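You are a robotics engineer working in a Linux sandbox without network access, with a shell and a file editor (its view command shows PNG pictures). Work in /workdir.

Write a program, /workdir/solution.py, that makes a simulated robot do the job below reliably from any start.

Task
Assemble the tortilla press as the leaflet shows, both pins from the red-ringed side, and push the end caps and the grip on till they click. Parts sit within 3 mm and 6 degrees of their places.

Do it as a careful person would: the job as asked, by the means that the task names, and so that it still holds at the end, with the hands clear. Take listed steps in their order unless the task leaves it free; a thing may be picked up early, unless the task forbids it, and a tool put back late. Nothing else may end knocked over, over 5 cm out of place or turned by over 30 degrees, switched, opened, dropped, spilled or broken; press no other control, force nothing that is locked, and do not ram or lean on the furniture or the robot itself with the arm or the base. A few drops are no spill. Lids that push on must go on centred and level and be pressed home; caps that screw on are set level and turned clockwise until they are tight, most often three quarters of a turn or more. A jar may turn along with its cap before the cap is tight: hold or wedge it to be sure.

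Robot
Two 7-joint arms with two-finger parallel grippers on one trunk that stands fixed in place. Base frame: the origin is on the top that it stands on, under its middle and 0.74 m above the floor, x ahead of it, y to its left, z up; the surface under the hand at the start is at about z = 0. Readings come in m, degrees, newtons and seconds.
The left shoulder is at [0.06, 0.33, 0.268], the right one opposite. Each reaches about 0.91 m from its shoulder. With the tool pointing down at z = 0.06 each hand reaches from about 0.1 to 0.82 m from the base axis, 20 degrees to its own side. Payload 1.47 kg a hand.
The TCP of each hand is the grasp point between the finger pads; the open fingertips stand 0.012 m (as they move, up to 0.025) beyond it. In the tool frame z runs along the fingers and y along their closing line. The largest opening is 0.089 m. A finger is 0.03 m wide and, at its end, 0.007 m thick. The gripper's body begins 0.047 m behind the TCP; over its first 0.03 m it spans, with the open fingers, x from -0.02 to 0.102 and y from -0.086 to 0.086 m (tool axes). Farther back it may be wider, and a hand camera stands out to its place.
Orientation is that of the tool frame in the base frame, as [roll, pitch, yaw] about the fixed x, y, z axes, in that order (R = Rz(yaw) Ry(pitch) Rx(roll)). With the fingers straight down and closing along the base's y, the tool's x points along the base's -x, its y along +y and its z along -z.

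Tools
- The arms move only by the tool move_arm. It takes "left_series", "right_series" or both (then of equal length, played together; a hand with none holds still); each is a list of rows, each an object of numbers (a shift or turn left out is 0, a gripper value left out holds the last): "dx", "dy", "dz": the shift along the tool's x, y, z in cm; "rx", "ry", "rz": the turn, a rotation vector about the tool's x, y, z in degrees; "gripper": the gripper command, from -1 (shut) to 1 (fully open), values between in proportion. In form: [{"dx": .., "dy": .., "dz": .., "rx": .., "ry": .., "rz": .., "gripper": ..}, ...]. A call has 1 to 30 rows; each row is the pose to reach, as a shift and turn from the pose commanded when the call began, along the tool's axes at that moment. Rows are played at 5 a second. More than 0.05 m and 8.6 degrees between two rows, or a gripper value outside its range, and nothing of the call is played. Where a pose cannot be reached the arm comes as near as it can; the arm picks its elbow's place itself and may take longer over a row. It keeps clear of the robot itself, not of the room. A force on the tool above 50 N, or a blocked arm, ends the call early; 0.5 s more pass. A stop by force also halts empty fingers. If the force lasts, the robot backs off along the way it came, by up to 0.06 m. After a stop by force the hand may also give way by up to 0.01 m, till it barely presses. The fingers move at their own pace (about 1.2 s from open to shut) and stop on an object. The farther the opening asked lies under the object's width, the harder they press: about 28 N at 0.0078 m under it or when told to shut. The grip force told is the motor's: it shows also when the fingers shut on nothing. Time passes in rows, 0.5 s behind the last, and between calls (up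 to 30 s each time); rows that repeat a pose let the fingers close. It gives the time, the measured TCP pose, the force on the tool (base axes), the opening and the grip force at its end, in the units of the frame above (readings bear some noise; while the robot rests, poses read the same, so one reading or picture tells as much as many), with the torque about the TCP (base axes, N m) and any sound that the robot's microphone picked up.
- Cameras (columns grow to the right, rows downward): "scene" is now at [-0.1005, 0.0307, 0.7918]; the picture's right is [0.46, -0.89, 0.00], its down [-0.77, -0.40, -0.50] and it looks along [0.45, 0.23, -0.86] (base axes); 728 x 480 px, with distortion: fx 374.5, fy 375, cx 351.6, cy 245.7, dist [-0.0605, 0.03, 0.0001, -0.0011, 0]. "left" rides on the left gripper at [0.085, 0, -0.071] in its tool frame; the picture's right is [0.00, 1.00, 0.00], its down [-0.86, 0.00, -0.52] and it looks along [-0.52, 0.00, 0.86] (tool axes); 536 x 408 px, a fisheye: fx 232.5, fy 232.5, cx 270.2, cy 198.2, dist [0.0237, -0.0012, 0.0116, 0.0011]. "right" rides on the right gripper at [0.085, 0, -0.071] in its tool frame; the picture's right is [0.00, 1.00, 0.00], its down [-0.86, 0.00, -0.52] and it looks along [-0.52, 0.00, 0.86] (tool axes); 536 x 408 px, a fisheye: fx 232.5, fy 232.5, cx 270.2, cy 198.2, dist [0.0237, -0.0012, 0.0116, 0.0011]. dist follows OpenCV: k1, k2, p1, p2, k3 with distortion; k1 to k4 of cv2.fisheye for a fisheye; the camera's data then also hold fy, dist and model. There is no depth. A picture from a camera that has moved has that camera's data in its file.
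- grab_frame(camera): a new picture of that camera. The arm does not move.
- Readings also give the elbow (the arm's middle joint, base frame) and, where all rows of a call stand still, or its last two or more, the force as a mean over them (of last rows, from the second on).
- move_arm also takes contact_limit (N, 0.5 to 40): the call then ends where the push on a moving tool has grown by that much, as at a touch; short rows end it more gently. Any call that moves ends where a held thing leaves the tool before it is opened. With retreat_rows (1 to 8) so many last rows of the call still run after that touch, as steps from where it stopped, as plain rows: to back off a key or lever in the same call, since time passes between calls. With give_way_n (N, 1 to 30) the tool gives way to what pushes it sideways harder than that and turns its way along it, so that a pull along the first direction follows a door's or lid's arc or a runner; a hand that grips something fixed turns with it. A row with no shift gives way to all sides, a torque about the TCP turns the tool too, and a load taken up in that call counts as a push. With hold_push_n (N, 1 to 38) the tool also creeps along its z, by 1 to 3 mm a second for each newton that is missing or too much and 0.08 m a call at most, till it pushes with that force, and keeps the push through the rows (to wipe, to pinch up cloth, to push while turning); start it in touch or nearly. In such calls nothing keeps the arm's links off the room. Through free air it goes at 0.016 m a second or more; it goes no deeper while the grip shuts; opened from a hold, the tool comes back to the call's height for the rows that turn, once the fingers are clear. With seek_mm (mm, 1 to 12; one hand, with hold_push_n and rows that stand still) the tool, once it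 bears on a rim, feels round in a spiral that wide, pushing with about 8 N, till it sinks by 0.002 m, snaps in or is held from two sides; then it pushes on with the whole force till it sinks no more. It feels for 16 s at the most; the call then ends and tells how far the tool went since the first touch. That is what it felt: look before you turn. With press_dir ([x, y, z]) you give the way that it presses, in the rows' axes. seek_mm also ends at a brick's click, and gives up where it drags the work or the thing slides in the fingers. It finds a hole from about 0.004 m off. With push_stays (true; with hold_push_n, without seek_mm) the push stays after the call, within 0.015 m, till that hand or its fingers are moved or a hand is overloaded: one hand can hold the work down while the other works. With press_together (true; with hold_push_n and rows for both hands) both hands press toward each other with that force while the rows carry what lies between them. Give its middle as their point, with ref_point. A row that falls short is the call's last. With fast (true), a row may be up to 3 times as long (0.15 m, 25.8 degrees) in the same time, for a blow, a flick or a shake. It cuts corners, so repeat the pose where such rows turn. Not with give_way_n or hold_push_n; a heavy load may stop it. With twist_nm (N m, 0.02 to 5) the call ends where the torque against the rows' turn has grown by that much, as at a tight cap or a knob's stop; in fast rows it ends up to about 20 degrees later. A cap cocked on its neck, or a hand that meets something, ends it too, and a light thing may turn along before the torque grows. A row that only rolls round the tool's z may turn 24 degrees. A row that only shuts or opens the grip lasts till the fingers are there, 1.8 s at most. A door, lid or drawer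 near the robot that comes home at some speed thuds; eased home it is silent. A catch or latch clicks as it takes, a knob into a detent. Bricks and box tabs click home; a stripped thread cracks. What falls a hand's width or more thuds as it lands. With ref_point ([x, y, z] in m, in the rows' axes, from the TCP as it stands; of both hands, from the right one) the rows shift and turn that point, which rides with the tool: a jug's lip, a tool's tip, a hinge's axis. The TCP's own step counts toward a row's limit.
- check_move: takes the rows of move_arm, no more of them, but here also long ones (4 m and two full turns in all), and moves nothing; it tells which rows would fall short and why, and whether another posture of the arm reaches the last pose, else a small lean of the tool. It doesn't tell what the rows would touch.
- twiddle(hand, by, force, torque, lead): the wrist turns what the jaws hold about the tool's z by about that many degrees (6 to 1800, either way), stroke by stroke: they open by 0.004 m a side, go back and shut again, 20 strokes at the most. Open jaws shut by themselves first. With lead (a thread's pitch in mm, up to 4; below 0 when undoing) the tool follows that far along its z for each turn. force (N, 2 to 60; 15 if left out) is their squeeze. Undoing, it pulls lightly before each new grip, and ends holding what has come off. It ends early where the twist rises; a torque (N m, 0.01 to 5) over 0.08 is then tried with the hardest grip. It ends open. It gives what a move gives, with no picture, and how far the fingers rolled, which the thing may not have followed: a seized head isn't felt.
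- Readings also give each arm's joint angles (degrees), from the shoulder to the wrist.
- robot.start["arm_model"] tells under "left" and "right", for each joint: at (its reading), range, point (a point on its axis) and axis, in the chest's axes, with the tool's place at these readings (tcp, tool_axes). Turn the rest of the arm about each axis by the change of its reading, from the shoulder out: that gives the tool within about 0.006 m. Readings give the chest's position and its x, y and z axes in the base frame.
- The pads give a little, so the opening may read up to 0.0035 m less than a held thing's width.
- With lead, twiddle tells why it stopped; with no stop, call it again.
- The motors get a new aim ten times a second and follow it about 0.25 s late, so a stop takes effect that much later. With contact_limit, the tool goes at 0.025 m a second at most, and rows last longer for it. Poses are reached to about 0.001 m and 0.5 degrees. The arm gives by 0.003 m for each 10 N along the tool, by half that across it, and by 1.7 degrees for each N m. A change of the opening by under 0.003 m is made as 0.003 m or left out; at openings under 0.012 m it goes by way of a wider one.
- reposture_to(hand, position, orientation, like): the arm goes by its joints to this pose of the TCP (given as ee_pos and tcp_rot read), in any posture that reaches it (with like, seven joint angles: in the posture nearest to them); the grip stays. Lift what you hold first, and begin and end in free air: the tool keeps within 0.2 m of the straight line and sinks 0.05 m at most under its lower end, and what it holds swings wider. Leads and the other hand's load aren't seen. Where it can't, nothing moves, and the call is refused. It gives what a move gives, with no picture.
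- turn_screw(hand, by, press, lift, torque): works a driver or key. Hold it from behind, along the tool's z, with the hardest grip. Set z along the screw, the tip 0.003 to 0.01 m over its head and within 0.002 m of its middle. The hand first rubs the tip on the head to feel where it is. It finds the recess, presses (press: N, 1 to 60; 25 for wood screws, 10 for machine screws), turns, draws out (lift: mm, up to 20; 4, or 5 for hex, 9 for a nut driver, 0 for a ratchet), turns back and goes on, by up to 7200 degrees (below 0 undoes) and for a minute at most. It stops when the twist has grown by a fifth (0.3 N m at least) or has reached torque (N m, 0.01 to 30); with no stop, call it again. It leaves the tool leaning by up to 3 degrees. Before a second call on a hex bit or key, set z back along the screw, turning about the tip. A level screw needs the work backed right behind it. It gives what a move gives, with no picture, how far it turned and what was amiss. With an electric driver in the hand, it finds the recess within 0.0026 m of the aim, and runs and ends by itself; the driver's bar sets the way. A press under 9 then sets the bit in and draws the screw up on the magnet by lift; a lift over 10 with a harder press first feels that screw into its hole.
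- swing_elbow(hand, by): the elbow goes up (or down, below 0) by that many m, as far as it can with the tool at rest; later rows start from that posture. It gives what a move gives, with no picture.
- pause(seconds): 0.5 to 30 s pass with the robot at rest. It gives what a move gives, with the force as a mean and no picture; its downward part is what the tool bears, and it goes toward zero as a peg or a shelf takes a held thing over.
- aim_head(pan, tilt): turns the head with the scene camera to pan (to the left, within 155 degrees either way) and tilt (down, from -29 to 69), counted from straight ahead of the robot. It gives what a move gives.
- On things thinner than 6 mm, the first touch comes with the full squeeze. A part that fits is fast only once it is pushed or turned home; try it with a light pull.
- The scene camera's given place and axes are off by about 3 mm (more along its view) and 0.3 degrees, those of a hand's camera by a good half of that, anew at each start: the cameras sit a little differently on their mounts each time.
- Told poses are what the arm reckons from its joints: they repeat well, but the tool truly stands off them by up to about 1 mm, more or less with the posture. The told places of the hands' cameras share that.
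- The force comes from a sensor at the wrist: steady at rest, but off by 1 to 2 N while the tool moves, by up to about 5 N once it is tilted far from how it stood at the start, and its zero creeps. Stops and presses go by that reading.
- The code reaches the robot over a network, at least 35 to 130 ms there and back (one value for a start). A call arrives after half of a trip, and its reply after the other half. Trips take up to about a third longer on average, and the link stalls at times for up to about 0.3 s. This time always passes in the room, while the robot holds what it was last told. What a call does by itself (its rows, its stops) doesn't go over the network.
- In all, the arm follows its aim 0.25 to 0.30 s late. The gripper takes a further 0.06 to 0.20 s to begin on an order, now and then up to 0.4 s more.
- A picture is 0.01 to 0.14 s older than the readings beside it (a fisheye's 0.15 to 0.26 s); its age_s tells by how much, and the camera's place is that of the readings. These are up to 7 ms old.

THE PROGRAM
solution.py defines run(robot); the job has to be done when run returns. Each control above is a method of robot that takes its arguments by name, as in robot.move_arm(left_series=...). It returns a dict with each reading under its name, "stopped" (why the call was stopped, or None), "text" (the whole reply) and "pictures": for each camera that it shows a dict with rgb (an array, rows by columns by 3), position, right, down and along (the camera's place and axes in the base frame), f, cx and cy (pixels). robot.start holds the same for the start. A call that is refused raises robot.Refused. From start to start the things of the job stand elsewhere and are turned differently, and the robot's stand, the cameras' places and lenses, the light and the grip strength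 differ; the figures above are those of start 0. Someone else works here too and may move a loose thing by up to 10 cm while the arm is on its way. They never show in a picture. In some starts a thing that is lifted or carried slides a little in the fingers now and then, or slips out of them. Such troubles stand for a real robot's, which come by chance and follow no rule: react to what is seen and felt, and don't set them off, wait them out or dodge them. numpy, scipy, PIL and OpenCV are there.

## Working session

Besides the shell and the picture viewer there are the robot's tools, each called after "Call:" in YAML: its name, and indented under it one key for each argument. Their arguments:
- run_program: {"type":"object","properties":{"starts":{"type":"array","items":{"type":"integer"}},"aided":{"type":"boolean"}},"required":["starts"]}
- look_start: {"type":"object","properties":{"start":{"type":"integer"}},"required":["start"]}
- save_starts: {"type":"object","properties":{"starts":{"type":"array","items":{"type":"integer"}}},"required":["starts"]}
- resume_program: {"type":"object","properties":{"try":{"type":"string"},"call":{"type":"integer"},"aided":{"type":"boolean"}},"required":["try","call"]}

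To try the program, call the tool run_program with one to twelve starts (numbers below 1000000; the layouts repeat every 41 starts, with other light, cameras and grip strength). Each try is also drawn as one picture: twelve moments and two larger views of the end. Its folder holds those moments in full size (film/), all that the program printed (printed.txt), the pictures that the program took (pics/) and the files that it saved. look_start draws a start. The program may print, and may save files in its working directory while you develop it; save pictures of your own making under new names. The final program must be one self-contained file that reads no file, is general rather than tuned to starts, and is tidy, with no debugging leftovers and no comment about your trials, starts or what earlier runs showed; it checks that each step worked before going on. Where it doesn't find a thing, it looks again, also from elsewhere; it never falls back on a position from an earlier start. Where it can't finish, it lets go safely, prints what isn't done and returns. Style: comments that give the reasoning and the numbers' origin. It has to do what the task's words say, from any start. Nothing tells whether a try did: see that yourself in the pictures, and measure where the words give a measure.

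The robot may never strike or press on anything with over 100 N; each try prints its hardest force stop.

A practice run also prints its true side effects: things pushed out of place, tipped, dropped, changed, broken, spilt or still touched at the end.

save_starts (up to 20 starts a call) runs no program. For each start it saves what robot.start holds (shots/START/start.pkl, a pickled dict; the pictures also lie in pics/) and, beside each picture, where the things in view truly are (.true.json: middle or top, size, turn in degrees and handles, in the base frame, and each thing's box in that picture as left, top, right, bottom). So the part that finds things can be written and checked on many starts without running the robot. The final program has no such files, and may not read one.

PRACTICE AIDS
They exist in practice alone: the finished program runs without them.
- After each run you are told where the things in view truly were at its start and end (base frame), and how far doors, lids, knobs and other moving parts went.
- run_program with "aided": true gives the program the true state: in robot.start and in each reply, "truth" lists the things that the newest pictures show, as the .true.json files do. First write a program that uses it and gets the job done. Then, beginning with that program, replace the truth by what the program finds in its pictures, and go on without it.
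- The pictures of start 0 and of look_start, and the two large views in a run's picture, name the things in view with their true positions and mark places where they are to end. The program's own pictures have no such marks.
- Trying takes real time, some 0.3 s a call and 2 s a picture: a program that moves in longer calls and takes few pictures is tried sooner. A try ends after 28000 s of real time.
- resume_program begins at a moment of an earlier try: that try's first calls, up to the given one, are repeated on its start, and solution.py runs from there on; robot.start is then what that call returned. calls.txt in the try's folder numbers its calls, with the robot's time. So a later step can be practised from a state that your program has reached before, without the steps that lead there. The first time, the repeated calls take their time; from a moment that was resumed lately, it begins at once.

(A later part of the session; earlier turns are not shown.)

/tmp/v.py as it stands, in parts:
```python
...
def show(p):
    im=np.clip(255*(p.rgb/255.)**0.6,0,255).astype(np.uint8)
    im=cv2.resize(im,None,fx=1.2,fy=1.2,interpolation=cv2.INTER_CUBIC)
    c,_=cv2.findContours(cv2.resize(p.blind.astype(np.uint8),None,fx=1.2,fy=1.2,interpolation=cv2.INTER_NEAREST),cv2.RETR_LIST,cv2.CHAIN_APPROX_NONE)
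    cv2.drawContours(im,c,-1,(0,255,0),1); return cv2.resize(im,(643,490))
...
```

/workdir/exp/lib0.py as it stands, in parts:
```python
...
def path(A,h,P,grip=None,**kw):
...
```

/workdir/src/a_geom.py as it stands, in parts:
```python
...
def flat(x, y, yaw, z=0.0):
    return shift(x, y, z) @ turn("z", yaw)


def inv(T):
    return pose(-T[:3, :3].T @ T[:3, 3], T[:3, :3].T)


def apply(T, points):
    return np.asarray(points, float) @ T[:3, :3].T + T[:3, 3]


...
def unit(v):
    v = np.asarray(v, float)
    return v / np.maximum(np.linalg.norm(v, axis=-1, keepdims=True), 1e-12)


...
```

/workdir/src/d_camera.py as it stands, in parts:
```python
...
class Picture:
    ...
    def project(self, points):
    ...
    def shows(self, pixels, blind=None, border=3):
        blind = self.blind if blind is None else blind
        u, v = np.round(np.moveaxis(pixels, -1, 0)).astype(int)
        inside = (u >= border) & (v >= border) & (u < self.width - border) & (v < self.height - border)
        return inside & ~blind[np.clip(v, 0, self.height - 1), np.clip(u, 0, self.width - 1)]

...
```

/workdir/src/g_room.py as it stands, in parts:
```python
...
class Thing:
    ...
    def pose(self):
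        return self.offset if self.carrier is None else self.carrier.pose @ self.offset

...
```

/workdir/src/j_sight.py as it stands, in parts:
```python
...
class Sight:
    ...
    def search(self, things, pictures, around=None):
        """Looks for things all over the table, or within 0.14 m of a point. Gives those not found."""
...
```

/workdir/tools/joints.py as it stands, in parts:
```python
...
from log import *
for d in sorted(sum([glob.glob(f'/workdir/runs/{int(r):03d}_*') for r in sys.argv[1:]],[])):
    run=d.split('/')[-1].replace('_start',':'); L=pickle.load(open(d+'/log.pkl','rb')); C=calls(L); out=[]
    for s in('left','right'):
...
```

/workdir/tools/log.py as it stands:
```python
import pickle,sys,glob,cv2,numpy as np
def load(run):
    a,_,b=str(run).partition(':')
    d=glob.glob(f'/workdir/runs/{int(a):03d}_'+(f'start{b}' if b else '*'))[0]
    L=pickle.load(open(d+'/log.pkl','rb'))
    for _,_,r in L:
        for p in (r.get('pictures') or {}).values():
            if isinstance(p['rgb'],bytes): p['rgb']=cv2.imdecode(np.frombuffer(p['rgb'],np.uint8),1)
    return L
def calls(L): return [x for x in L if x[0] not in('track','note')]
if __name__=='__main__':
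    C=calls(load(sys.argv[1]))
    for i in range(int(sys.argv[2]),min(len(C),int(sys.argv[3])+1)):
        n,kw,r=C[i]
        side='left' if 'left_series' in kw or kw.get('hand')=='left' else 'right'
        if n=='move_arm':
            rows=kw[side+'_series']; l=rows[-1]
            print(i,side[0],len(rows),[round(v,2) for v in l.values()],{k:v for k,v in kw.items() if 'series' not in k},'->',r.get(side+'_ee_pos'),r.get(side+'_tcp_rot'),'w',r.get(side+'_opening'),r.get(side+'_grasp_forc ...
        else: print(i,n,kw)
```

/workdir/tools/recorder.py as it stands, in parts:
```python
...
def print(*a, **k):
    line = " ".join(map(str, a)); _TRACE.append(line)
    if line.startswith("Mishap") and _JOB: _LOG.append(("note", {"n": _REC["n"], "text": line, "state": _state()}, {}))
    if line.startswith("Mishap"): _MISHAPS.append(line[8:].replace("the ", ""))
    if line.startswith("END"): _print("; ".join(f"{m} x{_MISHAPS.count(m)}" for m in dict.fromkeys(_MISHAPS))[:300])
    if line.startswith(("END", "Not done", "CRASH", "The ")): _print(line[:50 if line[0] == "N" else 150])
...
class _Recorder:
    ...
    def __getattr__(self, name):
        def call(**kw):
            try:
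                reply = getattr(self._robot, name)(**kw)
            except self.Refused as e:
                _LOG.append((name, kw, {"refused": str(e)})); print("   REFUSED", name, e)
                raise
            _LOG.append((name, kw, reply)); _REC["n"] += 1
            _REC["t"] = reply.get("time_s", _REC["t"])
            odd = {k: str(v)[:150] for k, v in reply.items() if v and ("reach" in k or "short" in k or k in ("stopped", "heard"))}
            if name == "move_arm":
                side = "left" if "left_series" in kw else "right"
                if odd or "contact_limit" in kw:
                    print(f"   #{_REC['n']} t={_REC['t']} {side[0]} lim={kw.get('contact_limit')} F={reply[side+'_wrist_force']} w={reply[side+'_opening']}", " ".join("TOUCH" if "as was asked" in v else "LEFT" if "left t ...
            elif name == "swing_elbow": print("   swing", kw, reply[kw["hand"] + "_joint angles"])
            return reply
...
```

```bash
cd /workdir && export OMP_NUM_THREADS=1 OPENBLAS_NUM_THREADS=1; grep -n -A8 "inspect cap" runs/019_start17/trace.txt | head -20 | cut -c1-100; python3 - <<'EOF'
import sys; sys.path.insert(0,'/workdir/tools')
from log import *
for run,ii in (('19:17',(169,173,179,181,184,187,191)),('19:11',(226,232,234,237,240))):
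  C=calls(load(run))
  for i in ii:
    t=C[i][2].get('truth'); t=t.get('things') if isinstance(t,dict) else t
    print(i,[(x['name'][-3:],np.round(np.array(x['centre'])*1000).tolist(),x.get('yaw'),x.get('tilt'),np.round(np.array(x['size'])*1000).tolist()) for x in t if any(k in x['name'] for k in ('cap','press pin')) and abs(x['centre'][2]-0.038)>0.003])
EOF
python3 tools/show.py 19:17 cap 70 173r 179 181 184r 181r 203r
```

```text
48:#73 t=136.5 inspect cap
49-   #75 search cap(521.7 -452.2 10.0 | 0.0 0.0 152.7)
50-   hole 0.0034481287
51-   hole 0.6938093
52:#79 t=144.8 inspect cap
53-   #81 search cap(592.5 -488.1 10.0 | 0.0 0.0 140.1)
54-   hole 0.03513831
55-   hole 0.7093328
56-   seated plate True (-0.1 0.3 -1.0 | 0.0 0.0 0.4)
57-#87 t=154.7 pick pin right lean 0 at (692.6 -398.1 19.5 | 0.0 0.0 -62.5)
58-   #89 track pin True 0.98/0.98 n=34 d=(-1.7 -0.3 0.0 | 0.0 0.0 -0.2)
59-   #90 t=162.8 r lim=6 F=[-0.3, 0.1, 0.5] w=0.0336 
60-#93 t=166.5 present right
--
150:#189 t=323.4 inspect cap
151-   #191 search cap(394.2 11.5 10.0 | 0.0 0.0 110.0)
152-   hole 0.068665564
153-   hole 0.012131035
154-   hole 0.14919919
155-   hole 0.14801604
169 [('pin', [433.0, -53.0, 62.0], -133.0, 90, [20.0, 20.0, 77.0]), ('cap', [599.0, -494.0, 10.0], -41.0, 87, [21.0, 21.0, 18.0])]
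173 [('pin', [433.0, -53.0, 62.0], -133.0, 90, [20.0, 20.0, 77.0]), ('cap', [599.0, -494.0, 10.0], -41.0, 87, [21.0, 21.0, 18.0])]
179 [('pin', [433.0, -53.0, 62.0], -133.0, 90, [20.0, 20.0, 77.0]), ('cap', [393.0, -16.0, 98.0], -104.0, 87, [21.0, 21.0, 18.0])]
181 [('pin', [433.0, -53.0, 62.0], -133.0, 90, [20.0, 20.0, 77.0]), ('cap', [394.0, -16.0, 63.0], -110.0, 88, [21.0, 21.0, 18.0])]
184 [('pin', [439.0, -57.0, 62.0], -128.0, 89, [20.0, 20.0, 77.0]), ('cap', [410.0, -30.0, 63.0], -110.0, 88, [21.0, 21.0, 18.0])]
187 [('pin', [439.0, -57.0, 62.0], -128.0, 89, [20.0, 20.0, 77.0]), ('cap', [397.0, 4.0, 10.0], 18.0, 87, [21.0, 21.0, 18.0])]
191 [('pin', [439.0, -57.0, 62.0], -128.0, 89, [20.0, 20.0, 77.0]), ('cap', [397.0, 4.0, 10.0], 18.0, 87, [21.0, 21.0, 18.0])]
226 [('pin', [401.0, 151.0, 62.0], -167.0, 90, [20.0, 20.0, 77.0]), ('cap', [114.0, -63.0, 10.0], -69.0, 87, [21.0, 21.0, 18.0])]
232 [('pin', [401.0, 151.0, 62.0], -167.0, 90, [20.0, 20.0, 77.0]), ('cap', [390.0, 207.0, 95.0], -109.0, 87, [21.0, 21.0, 18.0])]
234 [('pin', [401.0, 151.0, 62.0], -167.0, 90, [20.0, 20.0, 77.0]), ('cap', [389.0, 206.0, 61.0], -84.0, 72, [21.0, 21.0, 18.0])]
237 [('pin', [404.0, 141.0, 62.0], -167.0, 90, [20.0, 20.0, 77.0]), ('cap', [394.0, 186.0, 62.0], -84.0, 72, [21.0, 21.0, 18.0])]
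240 [('pin', [404.0, 141.0, 62.0], -162.0, 89, [20.0, 20.0, 77.0]), ('cap', [284.0, 243.0, 9.0], 134.0, 180, [21.0, 21.0, 18.0])]
```

View /tmp/show.png

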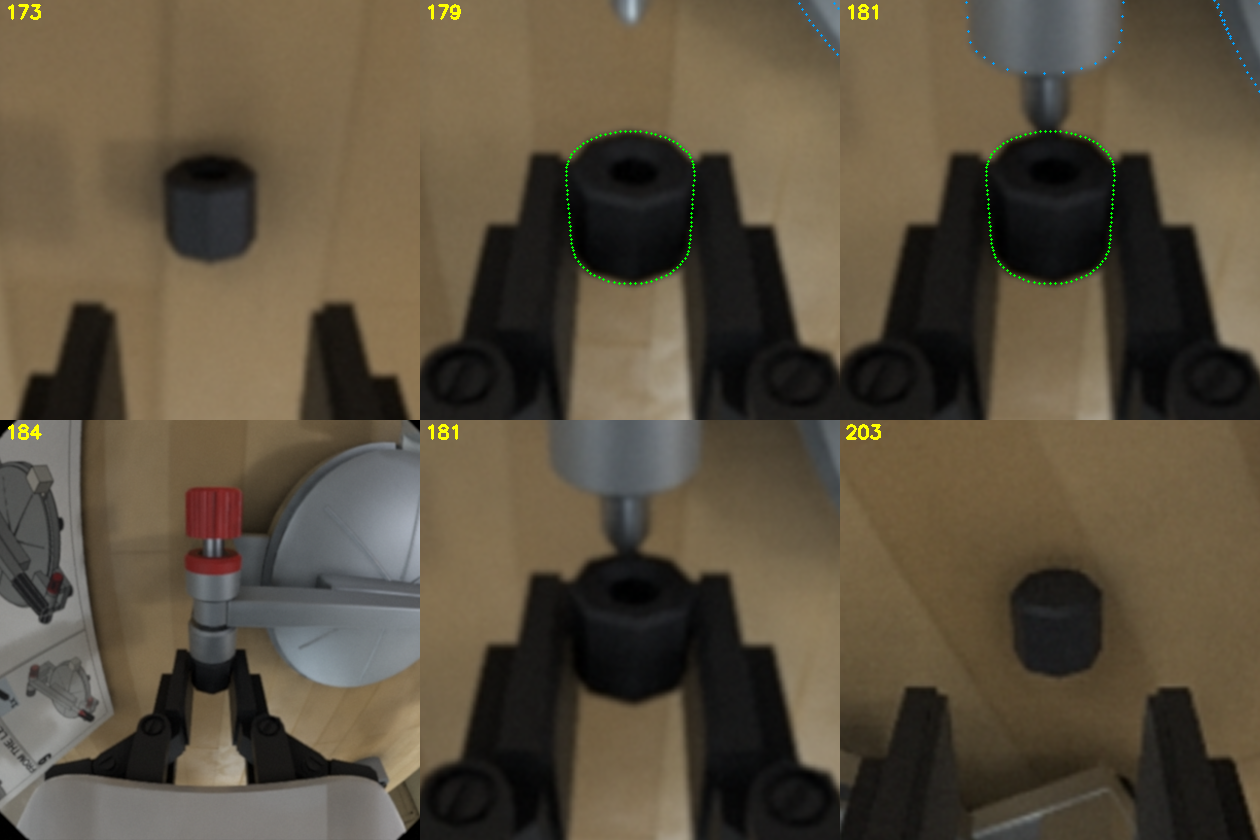

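```bash
cd /workdir && export OMP_NUM_THREADS=1 OPENBLAS_NUM_THREADS=1; cat > tools/caps.py <<'EOF'
"""At each cap push: true heights of cap and pin, and how far the pin went."""
import sys; sys.path.insert(0,'/workdir/tools')
from held import *
def things(r):
    t=r.get('truth'); return (t.get('things') if isinstance(t,dict) else t) or []
def near(r,name,p):
    c=[x for x in things(r) if name in x['name']]
    return min(c,key=lambda x:np.linalg.norm(np.array(x['centre'])-p)) if c else None
for d in sorted(sum([glob.glob(f'/workdir/runs/{int(r):03d}_*') for r in sys.argv[1:]],[])):
    run=d.split('/')[-1].replace('_start',':'); L=pickle.load(open(d+'/log.pkl','rb')); C=calls(L); T=[x[1] for x in L if x[0]=='track']
    for a,t in enumerate(T):
        if t['name']=='pin' and not t['held'] and a>2 and T[a-1]['name']=='base' and T[a-2]['name']=='cap' and T[a-2]['held'] and t['n']>T[a-1]['n']:
            h=T[a-2]; p=h['after'][:3,3]; r0,r1=C[h['n']][2],C[t['n']][2]
            c0,c1,p0,p1=near(r0,'cap',p),near(r1,'cap',p),near(r0,'press pin',p),near(r1,'press pin',p)
            if not c1 or not p1 or not p0: continue
            side='left' if 'left_series' in C[t['n']-1][1] else 'right'; r=C[t['n']-1][2]; B=T[a-1]['after']
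            mv=(np.array(p1['centre'])-p0['centre'])@B[:3,0]*1000; lat=(np.array(c1['centre'])-p1['centre'])@B[:3,1]*1000
            z=lambda x:(x['centre'][2]*1000+sum(x['foot_top_z'])*1000)/3
            hand=pose(r[side+'_ee_pos'],Rotation.from_euler('xyz',r[side+'_tcp_rot'],True).as_matrix()); est=hand@inv(h['hand'])@h['after']
            print(run,t['n'],side[0],'w %.1f'%(r[side+'_opening']*1000),'cap z %.1f tilt %d pin z %.1f dz %.1f lat %.1f'%(z(c1),c1['tilt'],z(p1),z(c1)-z(p1),lat),'est %.1f base %.1f'%(apply(est,(-0.009,0,0))[2]*1000,B[2,3]*1000),'pin moved %.0f'%mv,'F',np.round(np.array(r[side+'_wrist_force'])@B[:3,:3],1))
EOF
python3 tools/caps.py 17 18 19
```

```text
018:1 79 r w 20.7 cap z 39.3 tilt 87 pin z 38.7 dz 0.7 lat 0.2 est 39.1 base 0.6 pin moved 1 F [-3.7  0.4  0.4]
018:1 261 r w 20.7 cap z 62.3 tilt 87 pin z 61.7 dz 0.7 lat 0.4 est 61.5 base -0.1 pin moved 2 F [-2.9  0.4  0.1]
018:2 81 r w 20.9 cap z 39.0 tilt 87 pin z 38.7 dz 0.3 lat -0.3 est 38.6 base 0.8 pin moved 2 F [-2.5 -0.3 -0.4]
018:2 151 r w 20.9 cap z 61.7 tilt 86 pin z 61.7 dz 0.0 lat -0.2 est 61.5 base 0.9 pin moved 2 F [-2.   0.1 -0.2]
018:3 109 r w 20.8 cap z 40.3 tilt 87 pin z 39.0 dz 1.3 lat -0.4 est 39.2 base 0.5 pin moved 1 F [-4.2  0.5 -1.7]
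018:6 113 r w 20.8 cap z 39.7 tilt 87 pin z 39.0 dz 0.7 lat -0.2 est 38.9 base 0.6 pin moved 1 F [-1.  -0.1 -0.3]
018:6 191 r w 20.8 cap z 62.3 tilt 87 pin z 61.7 dz 0.7 lat 0.7 est 61.6 base 0.4 pin moved 2 F [-4.  -0.2 -0.2]
018:7 157 r w 20.8 cap z 40.0 tilt 87 pin z 38.7 dz 1.3 lat -0.1 est 39.5 base 0.7 pin moved 2 F [-4.3  0.9 -1.7]
018:7 227 l w 20.8 cap z 62.3 tilt 89 pin z 61.7 dz 0.7 lat -0.1 est 61.1 base 0.1 pin moved 2 F [-3.8 -0.2 -0.1]
018:8 85 r w 20.9 cap z 40.0 tilt 86 pin z 39.0 dz 1.0 lat 0.4 est 39.7 base 0.8 pin moved 2 F [-3.5 -0.4 -0.5]
018:8 242 r w 20.9 cap z 62.0 tilt 86 pin z 61.7 dz 0.3 lat -0.6 est 62.1 base 0.8 pin moved 2 F [-2.2  0.2 -0.6]
018:9 133 r w 20.7 cap z 39.7 tilt 86 pin z 39.0 dz 0.7 lat 0.3 est 38.9 base 0.3 pin moved 2 F [-3.3  0.4 -1.6]
018:9 215 r w 20.7 cap z 62.0 tilt 87 pin z 61.7 dz 0.3 lat 0.3 est 62.0 base 0.4 pin moved 3 F [-1.4  0.3  0.3]
019:11 152 r w 20.7 cap z 40.0 tilt 86 pin z 39.0 dz 1.0 lat -0.5 est 39.2 base 0.7 pin moved 2 F [-2.8  0.9 -1.1]
019:11 237 l w 20.7 cap z 62.0 tilt 72 pin z 61.7 dz 0.3 lat -0.0 est 61.9 base -0.1 pin moved 10 F [-2.7 -0.6  1.2]
019:11 268 r w 19.6 cap z 61.3 tilt 180 pin z 62.0 dz -0.7 lat 0.3 est 62.1 base -0.0 pin moved 4 F [-1.7  0.2 -0.1]
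019:12 122 r w 20.9 cap z 40.0 tilt 86 pin z 39.0 dz 1.0 lat 0.3 est 39.1 base 0.7 pin moved 2 F [-2.5  0.4 -0.7]
019:12 201 r w 20.9 cap z 62.7 tilt 87 pin z 62.0 dz 0.7 lat 0.4 est 61.9 base 0.6 pin moved 2 F [-2.6  0.2  0.1]
019:13 148 r w 20.9 cap z 40.0 tilt 86 pin z 39.0 dz 1.0 lat 0.1 est 39.2 base 0.6 pin moved 2 F [-2.5  1.1 -0.3]
019:13 214 l w 20.9 cap z 62.3 tilt 86 pin z 62.0 dz 0.3 lat -0.2 est 62.3 base 0.5 pin moved 2 F [-2.9  0.7  0.3]
019:14 120 r w 20.8 cap z 40.0 tilt 87 pin z 39.0 dz 1.0 lat 0.5 est 39.4 base 0.8 pin moved 1 F [-1.7  0.3 -0.2]
019:14 185 r w 20.8 cap z 63.0 tilt 81 pin z 62.0 dz 1.0 lat -0.5 est 62.7 base 0.8 pin moved 2 F [-2.5 -0.3  0.2]
019:15 103 r w 20.7 cap z 40.0 tilt 87 pin z 39.0 dz 1.0 lat 1.1 est 38.9 base 0.5 pin moved 2 F [-0.9 -0.2 -0.3]
019:15 167 r w 20.7 cap z 63.0 tilt 87 pin z 62.0 dz 1.0 lat 0.0 est 61.9 base 0.4 pin moved 2 F [-3.  -0.3  0. ]
019:17 118 r w 20.8 cap z 39.0 tilt 87 pin z 38.7 dz 0.3 lat -0.4 est 38.1 base 0.4 pin moved 1 F [-1.   0.6  0.3]
019:17 184 r w 20.8 cap z 63.3 tilt 88 pin z 62.0 dz 1.3 lat -0.2 est 61.8 base 0.5 pin moved 7 F [-3.3 -0.9 -0.1]
019:3 132 r w 20.8 cap z 40.0 tilt 88 pin z 39.0 dz 1.0 lat 0.6 est 39.3 base 0.6 pin moved 2 F [-2.2 -0.4  0.3]
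019:3 196 r w 20.8 cap z 62.7 tilt 87 pin z 62.0 dz 0.7 lat -0.4 est 61.9 base 0.5 pin moved 2 F [-2.3  0.7  0. ]
019:4 137 r w 20.8 cap z 40.3 tilt 87 pin z 38.7 dz 1.7 lat 0.3 est 39.0 base 0.6 pin moved 2 F [-3.  -0.7 -0.1]
```

```bash
cd /workdir && export OMP_NUM_THREADS=1 OPENBLAS_NUM_THREADS=1; cat > /tmp/capv.py <<'EOF'
import sys; sys.path.insert(0,'/workdir/tools')
from held import *
def things(r):
    t=r.get('truth'); return (t.get('things') if isinstance(t,dict) else t) or []
ims=[]
for run in ('19:15','19:12','18:8'):
    L=load(run); C=calls(L); c=[]
    for i,(n,kw,r) in enumerate(C):
        if n=='grab_frame' and kw['camera']!='scene':
            pic=Picture(r['pictures'][kw['camera']])
            for x in things(r):
                if 'cap' in x['name'] and x['centre'][2]<0.012:
                    p=np.array(x['centre']); d=pic.frame[:3,3]-p; u=pic.project(p)
                    if pic.shows(u,border=40): c.append((np.linalg.norm(d),i,u,pic,abs(unit(d)@flat(0,0,x['yaw'])[:3,0]),x))
    c.sort(key=lambda a:a[0]); print(c[0][5])
    for d,i,u,pic,a,x in (c[:2]+sorted(c[:14],key=lambda a:a[4])[:2]):
        h=4.2/d; z=300/(2*h); M=np.array([[z,0,-z*(u[0]-h)],[0,z,-z*(u[1]-h)]])
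        im=cv2.warpAffine(pic.rgb,M,(300,300),flags=cv2.INTER_CUBIC); im=(255*(im/255.)**0.55).astype(np.uint8); ims.append(im)
cv2.imwrite('/tmp/show.png',np.vstack([np.hstack(ims[i:i+4]) for i in range(0,12,4)])[...,::-1])
EOF
python3 /tmp/capv.py; cat src/b_solids.py
```

```text
{'name': 'end cap', 'centre': [0.259, -0.376, 0.01], 'size': [0.021, 0.021, 0.018], 'yaw': -96.0, 'tilt': 87, 'foot_top_z': [-0.001, 0.021]}
{'name': 'end cap', 'centre': [0.245, -0.538, 0.01], 'size': [0.021, 0.021, 0.018], 'yaw': -75.0, 'tilt': 87, 'foot_top_z': [-0.001, 0.021]}
{'name': 'end cap', 'centre': [0.185, -0.436, 0.01], 'size': [0.021, 0.021, 0.018], 'yaw': -72.0, 'tilt': 87, 'foot_top_z': [-0.001, 0.021]}


# ----------------------------------------------------------------------------
# Shapes: each thing is a set of convex solids, with sample points on their edges
# ----------------------------------------------------------------------------

class Solid:
    """A convex solid spanned by rings of corners (mm), all of equal count."""

    def __init__(self, rings, tone, creases=True):
        rings = np.asarray(rings, float) * MM
        count, sides = rings.shape[:2]
        self.tone, self.corners = tone, rings.reshape(-1, 3)
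        self.middle = self.corners.mean(0)
        self.radius = np.linalg.norm(self.corners - self.middle, axis=1).max()
        ahead = np.roll(rings, -1, axis=1)

        def outward(normal, point):
            return unit(normal) * np.sign(np.sum(normal * (point - self.middle), -1, keepdims=True))

        wall = outward(np.cross(ahead[:-1] - rings[:-1], rings[1:] - rings[:-1]), rings[:-1])
        ends = [outward(np.cross(r[1] - r[0], r[2] - r[1]), r[0]) for r in (rings[0], rings[-1])]
        self.normals = np.vstack([wall.reshape(-1, 3), ends])
        self.offsets = np.sum(self.normals * np.vstack([rings[:-1].reshape(-1, 3), rings[0, 0], rings[-1, 0]]), 1)
        faces = np.concatenate([np.tile(ends[0], (1, sides, 1)), wall, np.tile(ends[1], (1, sides, 1))])
        edges = [(rings[k, i], ahead[k, i], faces[k, i], faces[k + 1, i]) for k in range(count) for i in range(sides)]
        edges += [(rings[k, i], rings[k + 1, i], wall[k, i - 1], wall[k, i])
                  for k in range(count - 1) for i in range(sides)]
        # Faces that meet at under 60 degrees show no edge of their own, only an outline.
        self.edges = [(a, b, m, n, creases and m @ n < 0.5) for a, b, m, n in edges]


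def box(xs, ys, zs, tone, creases=True):
    return Solid([[(xs[0], ys[0], z), (xs[1], ys[0], z), (xs[1], ys[1], z), (xs[0], ys[1], z)] for z in zs],
                 tone, creases)


def ring(axis, centre, place, radius, sides):
    angle = (np.arange(sides) + 0.5) * 2 * np.pi / sides
    k = "xyz".index(axis)
    points = np.tile(np.asarray(centre, float), (sides, 1))
    points[:, k] += place
    points[:, (k + 1) % 3] += radius * np.cos(angle)
    points[:, (k + 2) % 3] += radius * np.sin(angle)
    return points


def lathe(axis, centre, profile, tone, sides=24, creases=True):
    """A solid of revolution; profile lists (place along the axis, radius)."""
    return Solid([ring(axis, centre, s, r, sides) for s, r in profile], tone, creases)


def mark(points, normal, closed=False):
    """Edges along points (mm) on a face with that normal: a recess, a hole's mouth."""
    points, normal = np.asarray(points, float) * MM, unit(normal)
    return [(a, b, normal, normal, True) for a, b in zip(points if closed else points[:-1], np.roll(points, -1, 0))]


class Shape:
    def __init__(self, solids, marks=(), spacing=1.5):
        self.solids = solids
        rows = []
        for k, edges in enumerate([solid.edges for solid in solids] + [marks]):
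            for a, b, m, n, crease in edges:
                length = np.linalg.norm(b - a)
                count = max(1, int(round(length / (spacing * MM))))
                rows += [(*(a + (b - a) * (i + 0.5) / count), *((b - a) / length), *m, *n, crease, k, length / count)
                         for i in range(count)]
        rows = np.array(rows)
        # Edges that lie on or inside another solid of the same thing can't be seen.
        seen = np.ones(len(rows), bool)
        for k, solid in enumerate(solids):
            outside = (rows[:, :3] @ solid.normals.T - solid.offsets).max(1) > 0.1 * MM
            seen &= outside | (rows[:, 13] == k) | (rows[:, 13] == len(solids))
        rows = rows[seen]
        self.points, self.tangents, self.left, self.right = (rows[:, i:i + 3] for i in (0, 3, 6, 9))
        self.crease, self.owner, self.length = rows[:, 12] > 0, rows[:, 13].astype(int), rows[:, 14]
        # On bright round steel the highlight has a stronger border than the outline, which misleads.
        self.trust = np.array([0.3 if solid.tone == "bright" else 1 for solid in solids] + [1])[self.owner]
        self.corners = np.vstack([s.corners for s in solids] or [self.points])
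        self.low, self.high = self.corners.min(0), self.corners.max(0)
        # A thinner set of points, one in each cell of 12 mm, stands for the shape when it is carried.
        self.hull = self.points[np.unique(np.round(self.points / (12 * MM)), axis=0, return_index=True)[1]]

    def distance(self, points, within):
        """How far the points are from the shape at least; close to the truth if less than `within`."""
        result = np.linalg.norm(points - np.clip(points, self.low, self.high), axis=-1)
        near = result < within
        if near.any():
            faces = np.min([(points[near] @ s.normals.T - s.offsets).max(1) for s in self.solids], 0)
            result[near] = np.where(faces < 0, faces, np.maximum(faces, result[near]))
        return result

    def hides(self, eye, points, skin=0.2 * MM):
        """Which points the shape hides from the eye (all in the shape's frame)."""
        hidden = np.zeros(len(points), bool)
        rays = points - eye
        for solid in self.solids:
            share = np.clip(rays @ (solid.middle - eye) / np.sum(rays * rays, 1), 0, 1)
            near = np.flatnonzero(np.linalg.norm(eye + share[:, None] * rays - solid.middle, axis=1) < solid.radius)
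            if len(near):
                slope = rays[near] @ solid.normals.T
                room = solid.offsets - skin - solid.normals @ eye
                cross = room / np.where(np.abs(slope) < 1e-12, 1e-12, slope)
                enter = np.where(slope < 0, cross, 0).max(1)
                leave = np.where(slope >= 0, cross, 1).min(1)
                hidden[near[enter < np.minimum(leave, 1)]] = True
        return hidden

    def edges_from(self, eye):
        """The edge samples that show from the eye, and which of them are outline."""
        to_eye = eye - self.points
        left, right = np.sum(self.left * to_eye, 1) > 0, np.sum(self.right * to_eye, 1) > 0
        index = np.flatnonzero((left != right) | (self.crease & left))
        index = index[~self.hides(eye, self.points[index])]
        return index, (left != right)[index]
```

View /tmp/show.png

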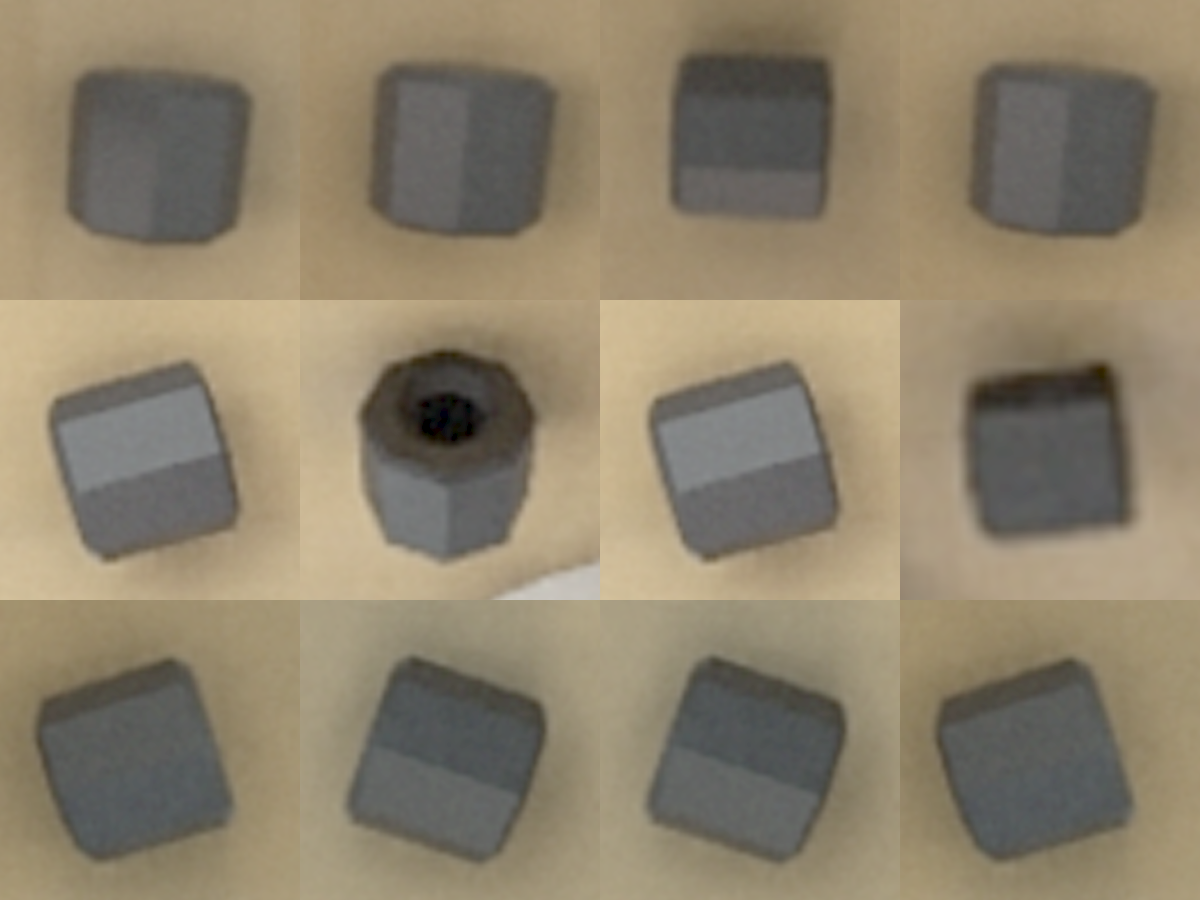

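```bash
cd /workdir && export OMP_NUM_THREADS=1 OPENBLAS_NUM_THREADS=1; grep -h -c . runs/01[6-9]_*/trace.txt | wc -l; grep -B3 "slipped" runs/01[6-9]_*/trace.txt | grep -v "^--" | cut -c6-120 | grep -v "lim=6"; echo; grep -E "held (True|False)" runs/01[89]_*/trace.txt | awk -F'd=\\(' '{split($2,a," "); if (a[3]<-1.8 || a[3]>1.8) print $0}' | cut -c6-140
```

```text
27
017_start0/trace.txt-   #30 track plate True 0.95/0.95 n=329 d=(-1.3 1.5 0.0 | 0.0 0.0 0.0)
017_start0/trace.txt-   #34 t=66.8 l lim=None F=[-0.1, -0.2, 0.0] w=0.0 LEFT
017_start0/trace.txt:Mishap: the plate slipped out of the fingers
017_start2/trace.txt-   #27 track plate True 0.89/0.89 n=349 d=(-1.8 0.3 0.0 | 0.0 0.0 0.2)
017_start2/trace.txt-   #31 t=56.7 l lim=None F=[0.1, 0.0, 0.1] w=0.0 LEFT
017_start2/trace.txt:Mishap: the plate slipped out of the fingers
017_start4/trace.txt-Mishap: the liner doesn't sit in the fingers as it should
017_start4/trace.txt-#20 t=37.7 recover 
017_start4/trace.txt-#21 t=38.7 lay left
017_start4/trace.txt:Mishap: the liner slipped out of the fingers
017_start4/trace.txt-#70 t=132.6 present left
017_start4/trace.txt-   #71 t=135.2 l lim=None F=[0.0, 0.4, 0.4] w=0.0 LEFT
017_start4/trace.txt:Mishap: the liner slipped out of the fingers
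019_start13/trace.txt-   #35 track plate True 0.93/0.93 n=369 d=(-0.2 1.5 0.0 | 0.0 0.0 -0.1)
019_start13/trace.txt-   #39 t=70.5 l lim=None F=[0.0, 0.3, -0.2] w=0.0 LEFT
019_start13/trace.txt:Mishap: the plate slipped out of the fingers
019_start4/trace.txt-#158 t=272.1 present left
019_start4/trace.txt-   #160 t=275.6 l lim=None F=[-0.2, 0.0, 0.4] w=0.0 LEFT
019_start4/trace.txt:Mishap: the lever slipped out of the fingers

018_start3/trace.txt:   #152 track pin held True 0.60/0.62/0.63/0.64/0.42 n=87 d=(0.7 -0.3 -2.2 | -0.0 -7.4 1.3)
018_start3/trace.txt:   #154 track pin held True 0.61/0.58/0.60/0.63/0.44 n=94 d=(-0.3 -0.1 -14.5 | -0.0 -0.5 -0.3)
018_start4/trace.txt:   #90 track pin held True 0.59/0.63/0.62/0.53/0.39 n=93 d=(1.6 -0.1 -19.8 | -0.0 -8.5 -0.8)
018_start8/trace.txt:   #135 track pin held True 0.57/0.71/0.65/0.54/0.52 n=85 d=(0.3 -0.9 3.8 | -0.0 -0.3 1.0)
018_start8/trace.txt:   #144 track pin held True 0.51/0.57/0.53/0.67/0.39 n=84 d=(-0.1 -0.5 -8.0 | 0.0 0.1 0.9)
018_start8/trace.txt:   #167 track pin held True 0.52/0.51/0.54/0.33/0.42 n=100 d=(-0.9 0.6 5.2 | 0.6 21.5 -1.9)
018_start8/trace.txt:   #184 track pin held True 0.57/0.64/0.63/0.54/0.46 n=86 d=(-1.3 -0.1 4.4 | -0.0 -0.1 0.2)
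018_start8/trace.txt:   #190 track pin held True 0.39/0.43/0.53/0.39/0.48 n=79 d=(1.7 0.1 2.6 | 0.1 15.2 0.4)
019_start11/trace.txt:   #21 track liner held True 0.87/0.89 n=150 d=(0.6 0.9 -3.1 | 0.0 -1.1 -0.0)
019_start11/trace.txt:   #176 track lever held True 0.50/0.60 n=108 d=(-0.6 -1.7 -4.4 | -1.0 0.0 0.1)
019_start11/trace.txt:   #232 track cap held True 0.61/0.81/0.82/0.82/1.00 n=26 d=(-0.2 -0.0 3.0 | -0.0 -14.4 -0.0)
019_start15/trace.txt:   #129 track lever held True 0.50/0.58 n=111 d=(-0.6 -1.1 -5.2 | -1.5 -0.0 0.2)
```

```bash
cd /workdir && export OMP_NUM_THREADS=1 OPENBLAS_NUM_THREADS=1; cat > /tmp/low.py <<'EOF'
import sys; sys.path.insert(0,'/workdir/tools')
from log import *
import re
for d in sorted(glob.glob('/workdir/runs/01[89]_*')):
    L=pickle.load(open(d+'/log.pkl','rb')); C=calls(L); out=[]
    for i,(n,kw,r) in enumerate(C):
        if n=='move_arm' and kw.get('contact_limit') in (4,7):
            side='left' if 'left_series' in kw else 'right'
            if r[side+'_opening']<0.03:
                m=re.search(r'row (\d+)',r.get('stopped') or '')
                out.append(f"{side[0]}{r[side+'_opening']*1000:.0f}:{m.group(1) if m else '-'}/{len(kw[side+'_series'])}")
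    print(d[-11:],*out)
C=calls(load('19:11'))
for i in (179,180,184,200): print(C[i][2]['stopped'],C[i][2]['left_joint angles'],C[i][2]['left_ft_torque'])
EOF
python3 /tmp/low.py
```

```text
/018_start1 r26:7/7 l16:11/11 r12:10/10 r19:16/16 l21:14/14
/018_start2 r26:7/7 l16:10/10 l12:10/10
/018_start3 r26:6/6 l16:-/10 l16:11/11 l12:10/10
/018_start4 l26:7/7 l16:10/10 l16:10/10
/018_start6 r26:7/7 l16:8/10 l16:11/11 l16:11/11 l12:14/14 l12:10/10
/018_start7 l26:6/6 l16:14/14 l16:10/10 l19:14/14 l12:10/10
/018_start8 r26:6/7 l16:-/10 r12:10/10 r19:14/14 r19:10/14
/018_start9 r26:7/7 l16:8/11 l16:7/11 l16:14/14 l16:-/10 l16:11/11 l12:10/10
019_start11 l26:7/7 l16:10/10 l16:10/10 l12:5/10 l12:5/10 l12:5/10 l12:10/10
019_start12 r26:6/6 l16:-/10 l12:10/10 r19:14/14
019_start13 l26:7/7 l16:11/11 l16:10/10 l12:10/10
019_start14 r26:7/7 l16:-/10 l12:10/10
019_start15 r26:7/7 l16:11/11 l12:-/10
019_start17 r26:7/7 l16:-/11 r12:10/10
/019_start3 r26:7/7 l16:-/11 l16:11/11 l12:10/10
/019_start4 l26:7/7 l16:11/11
None [15.2, -17.9, 22.8, 155.6, 9.0, 40.4, 42.7] [0.04, -0.04, -0.02]
stopped in row 5 (left hand): the force on the tool changed by as much as was asked; the commanded pose now lies on the row's line, as far along as the tool got [14.9, -15.7, 23.3, 156.6, 8.4, 37.3, 43.3] [0.03, -0.07, -0.01]
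stopped in row 5 (left hand): the force on the tool changed by as much as was asked; the commanded pose now lies on the row's line, as far along as the tool got [14.6, -15.6, 23.3, 156.1, 8.4, 38.5, 44.0] [0.04, -0.04, -0.02]
stopped in row 10 (left hand): the force on the tool changed by as much as was asked; the commanded pose now lies on the row's line, as far along as the tool got [14.3, -12.7, 23.5, 156.6, 7.7, 35.3, 43.4] [0.04, 0.03, -0.03]
```

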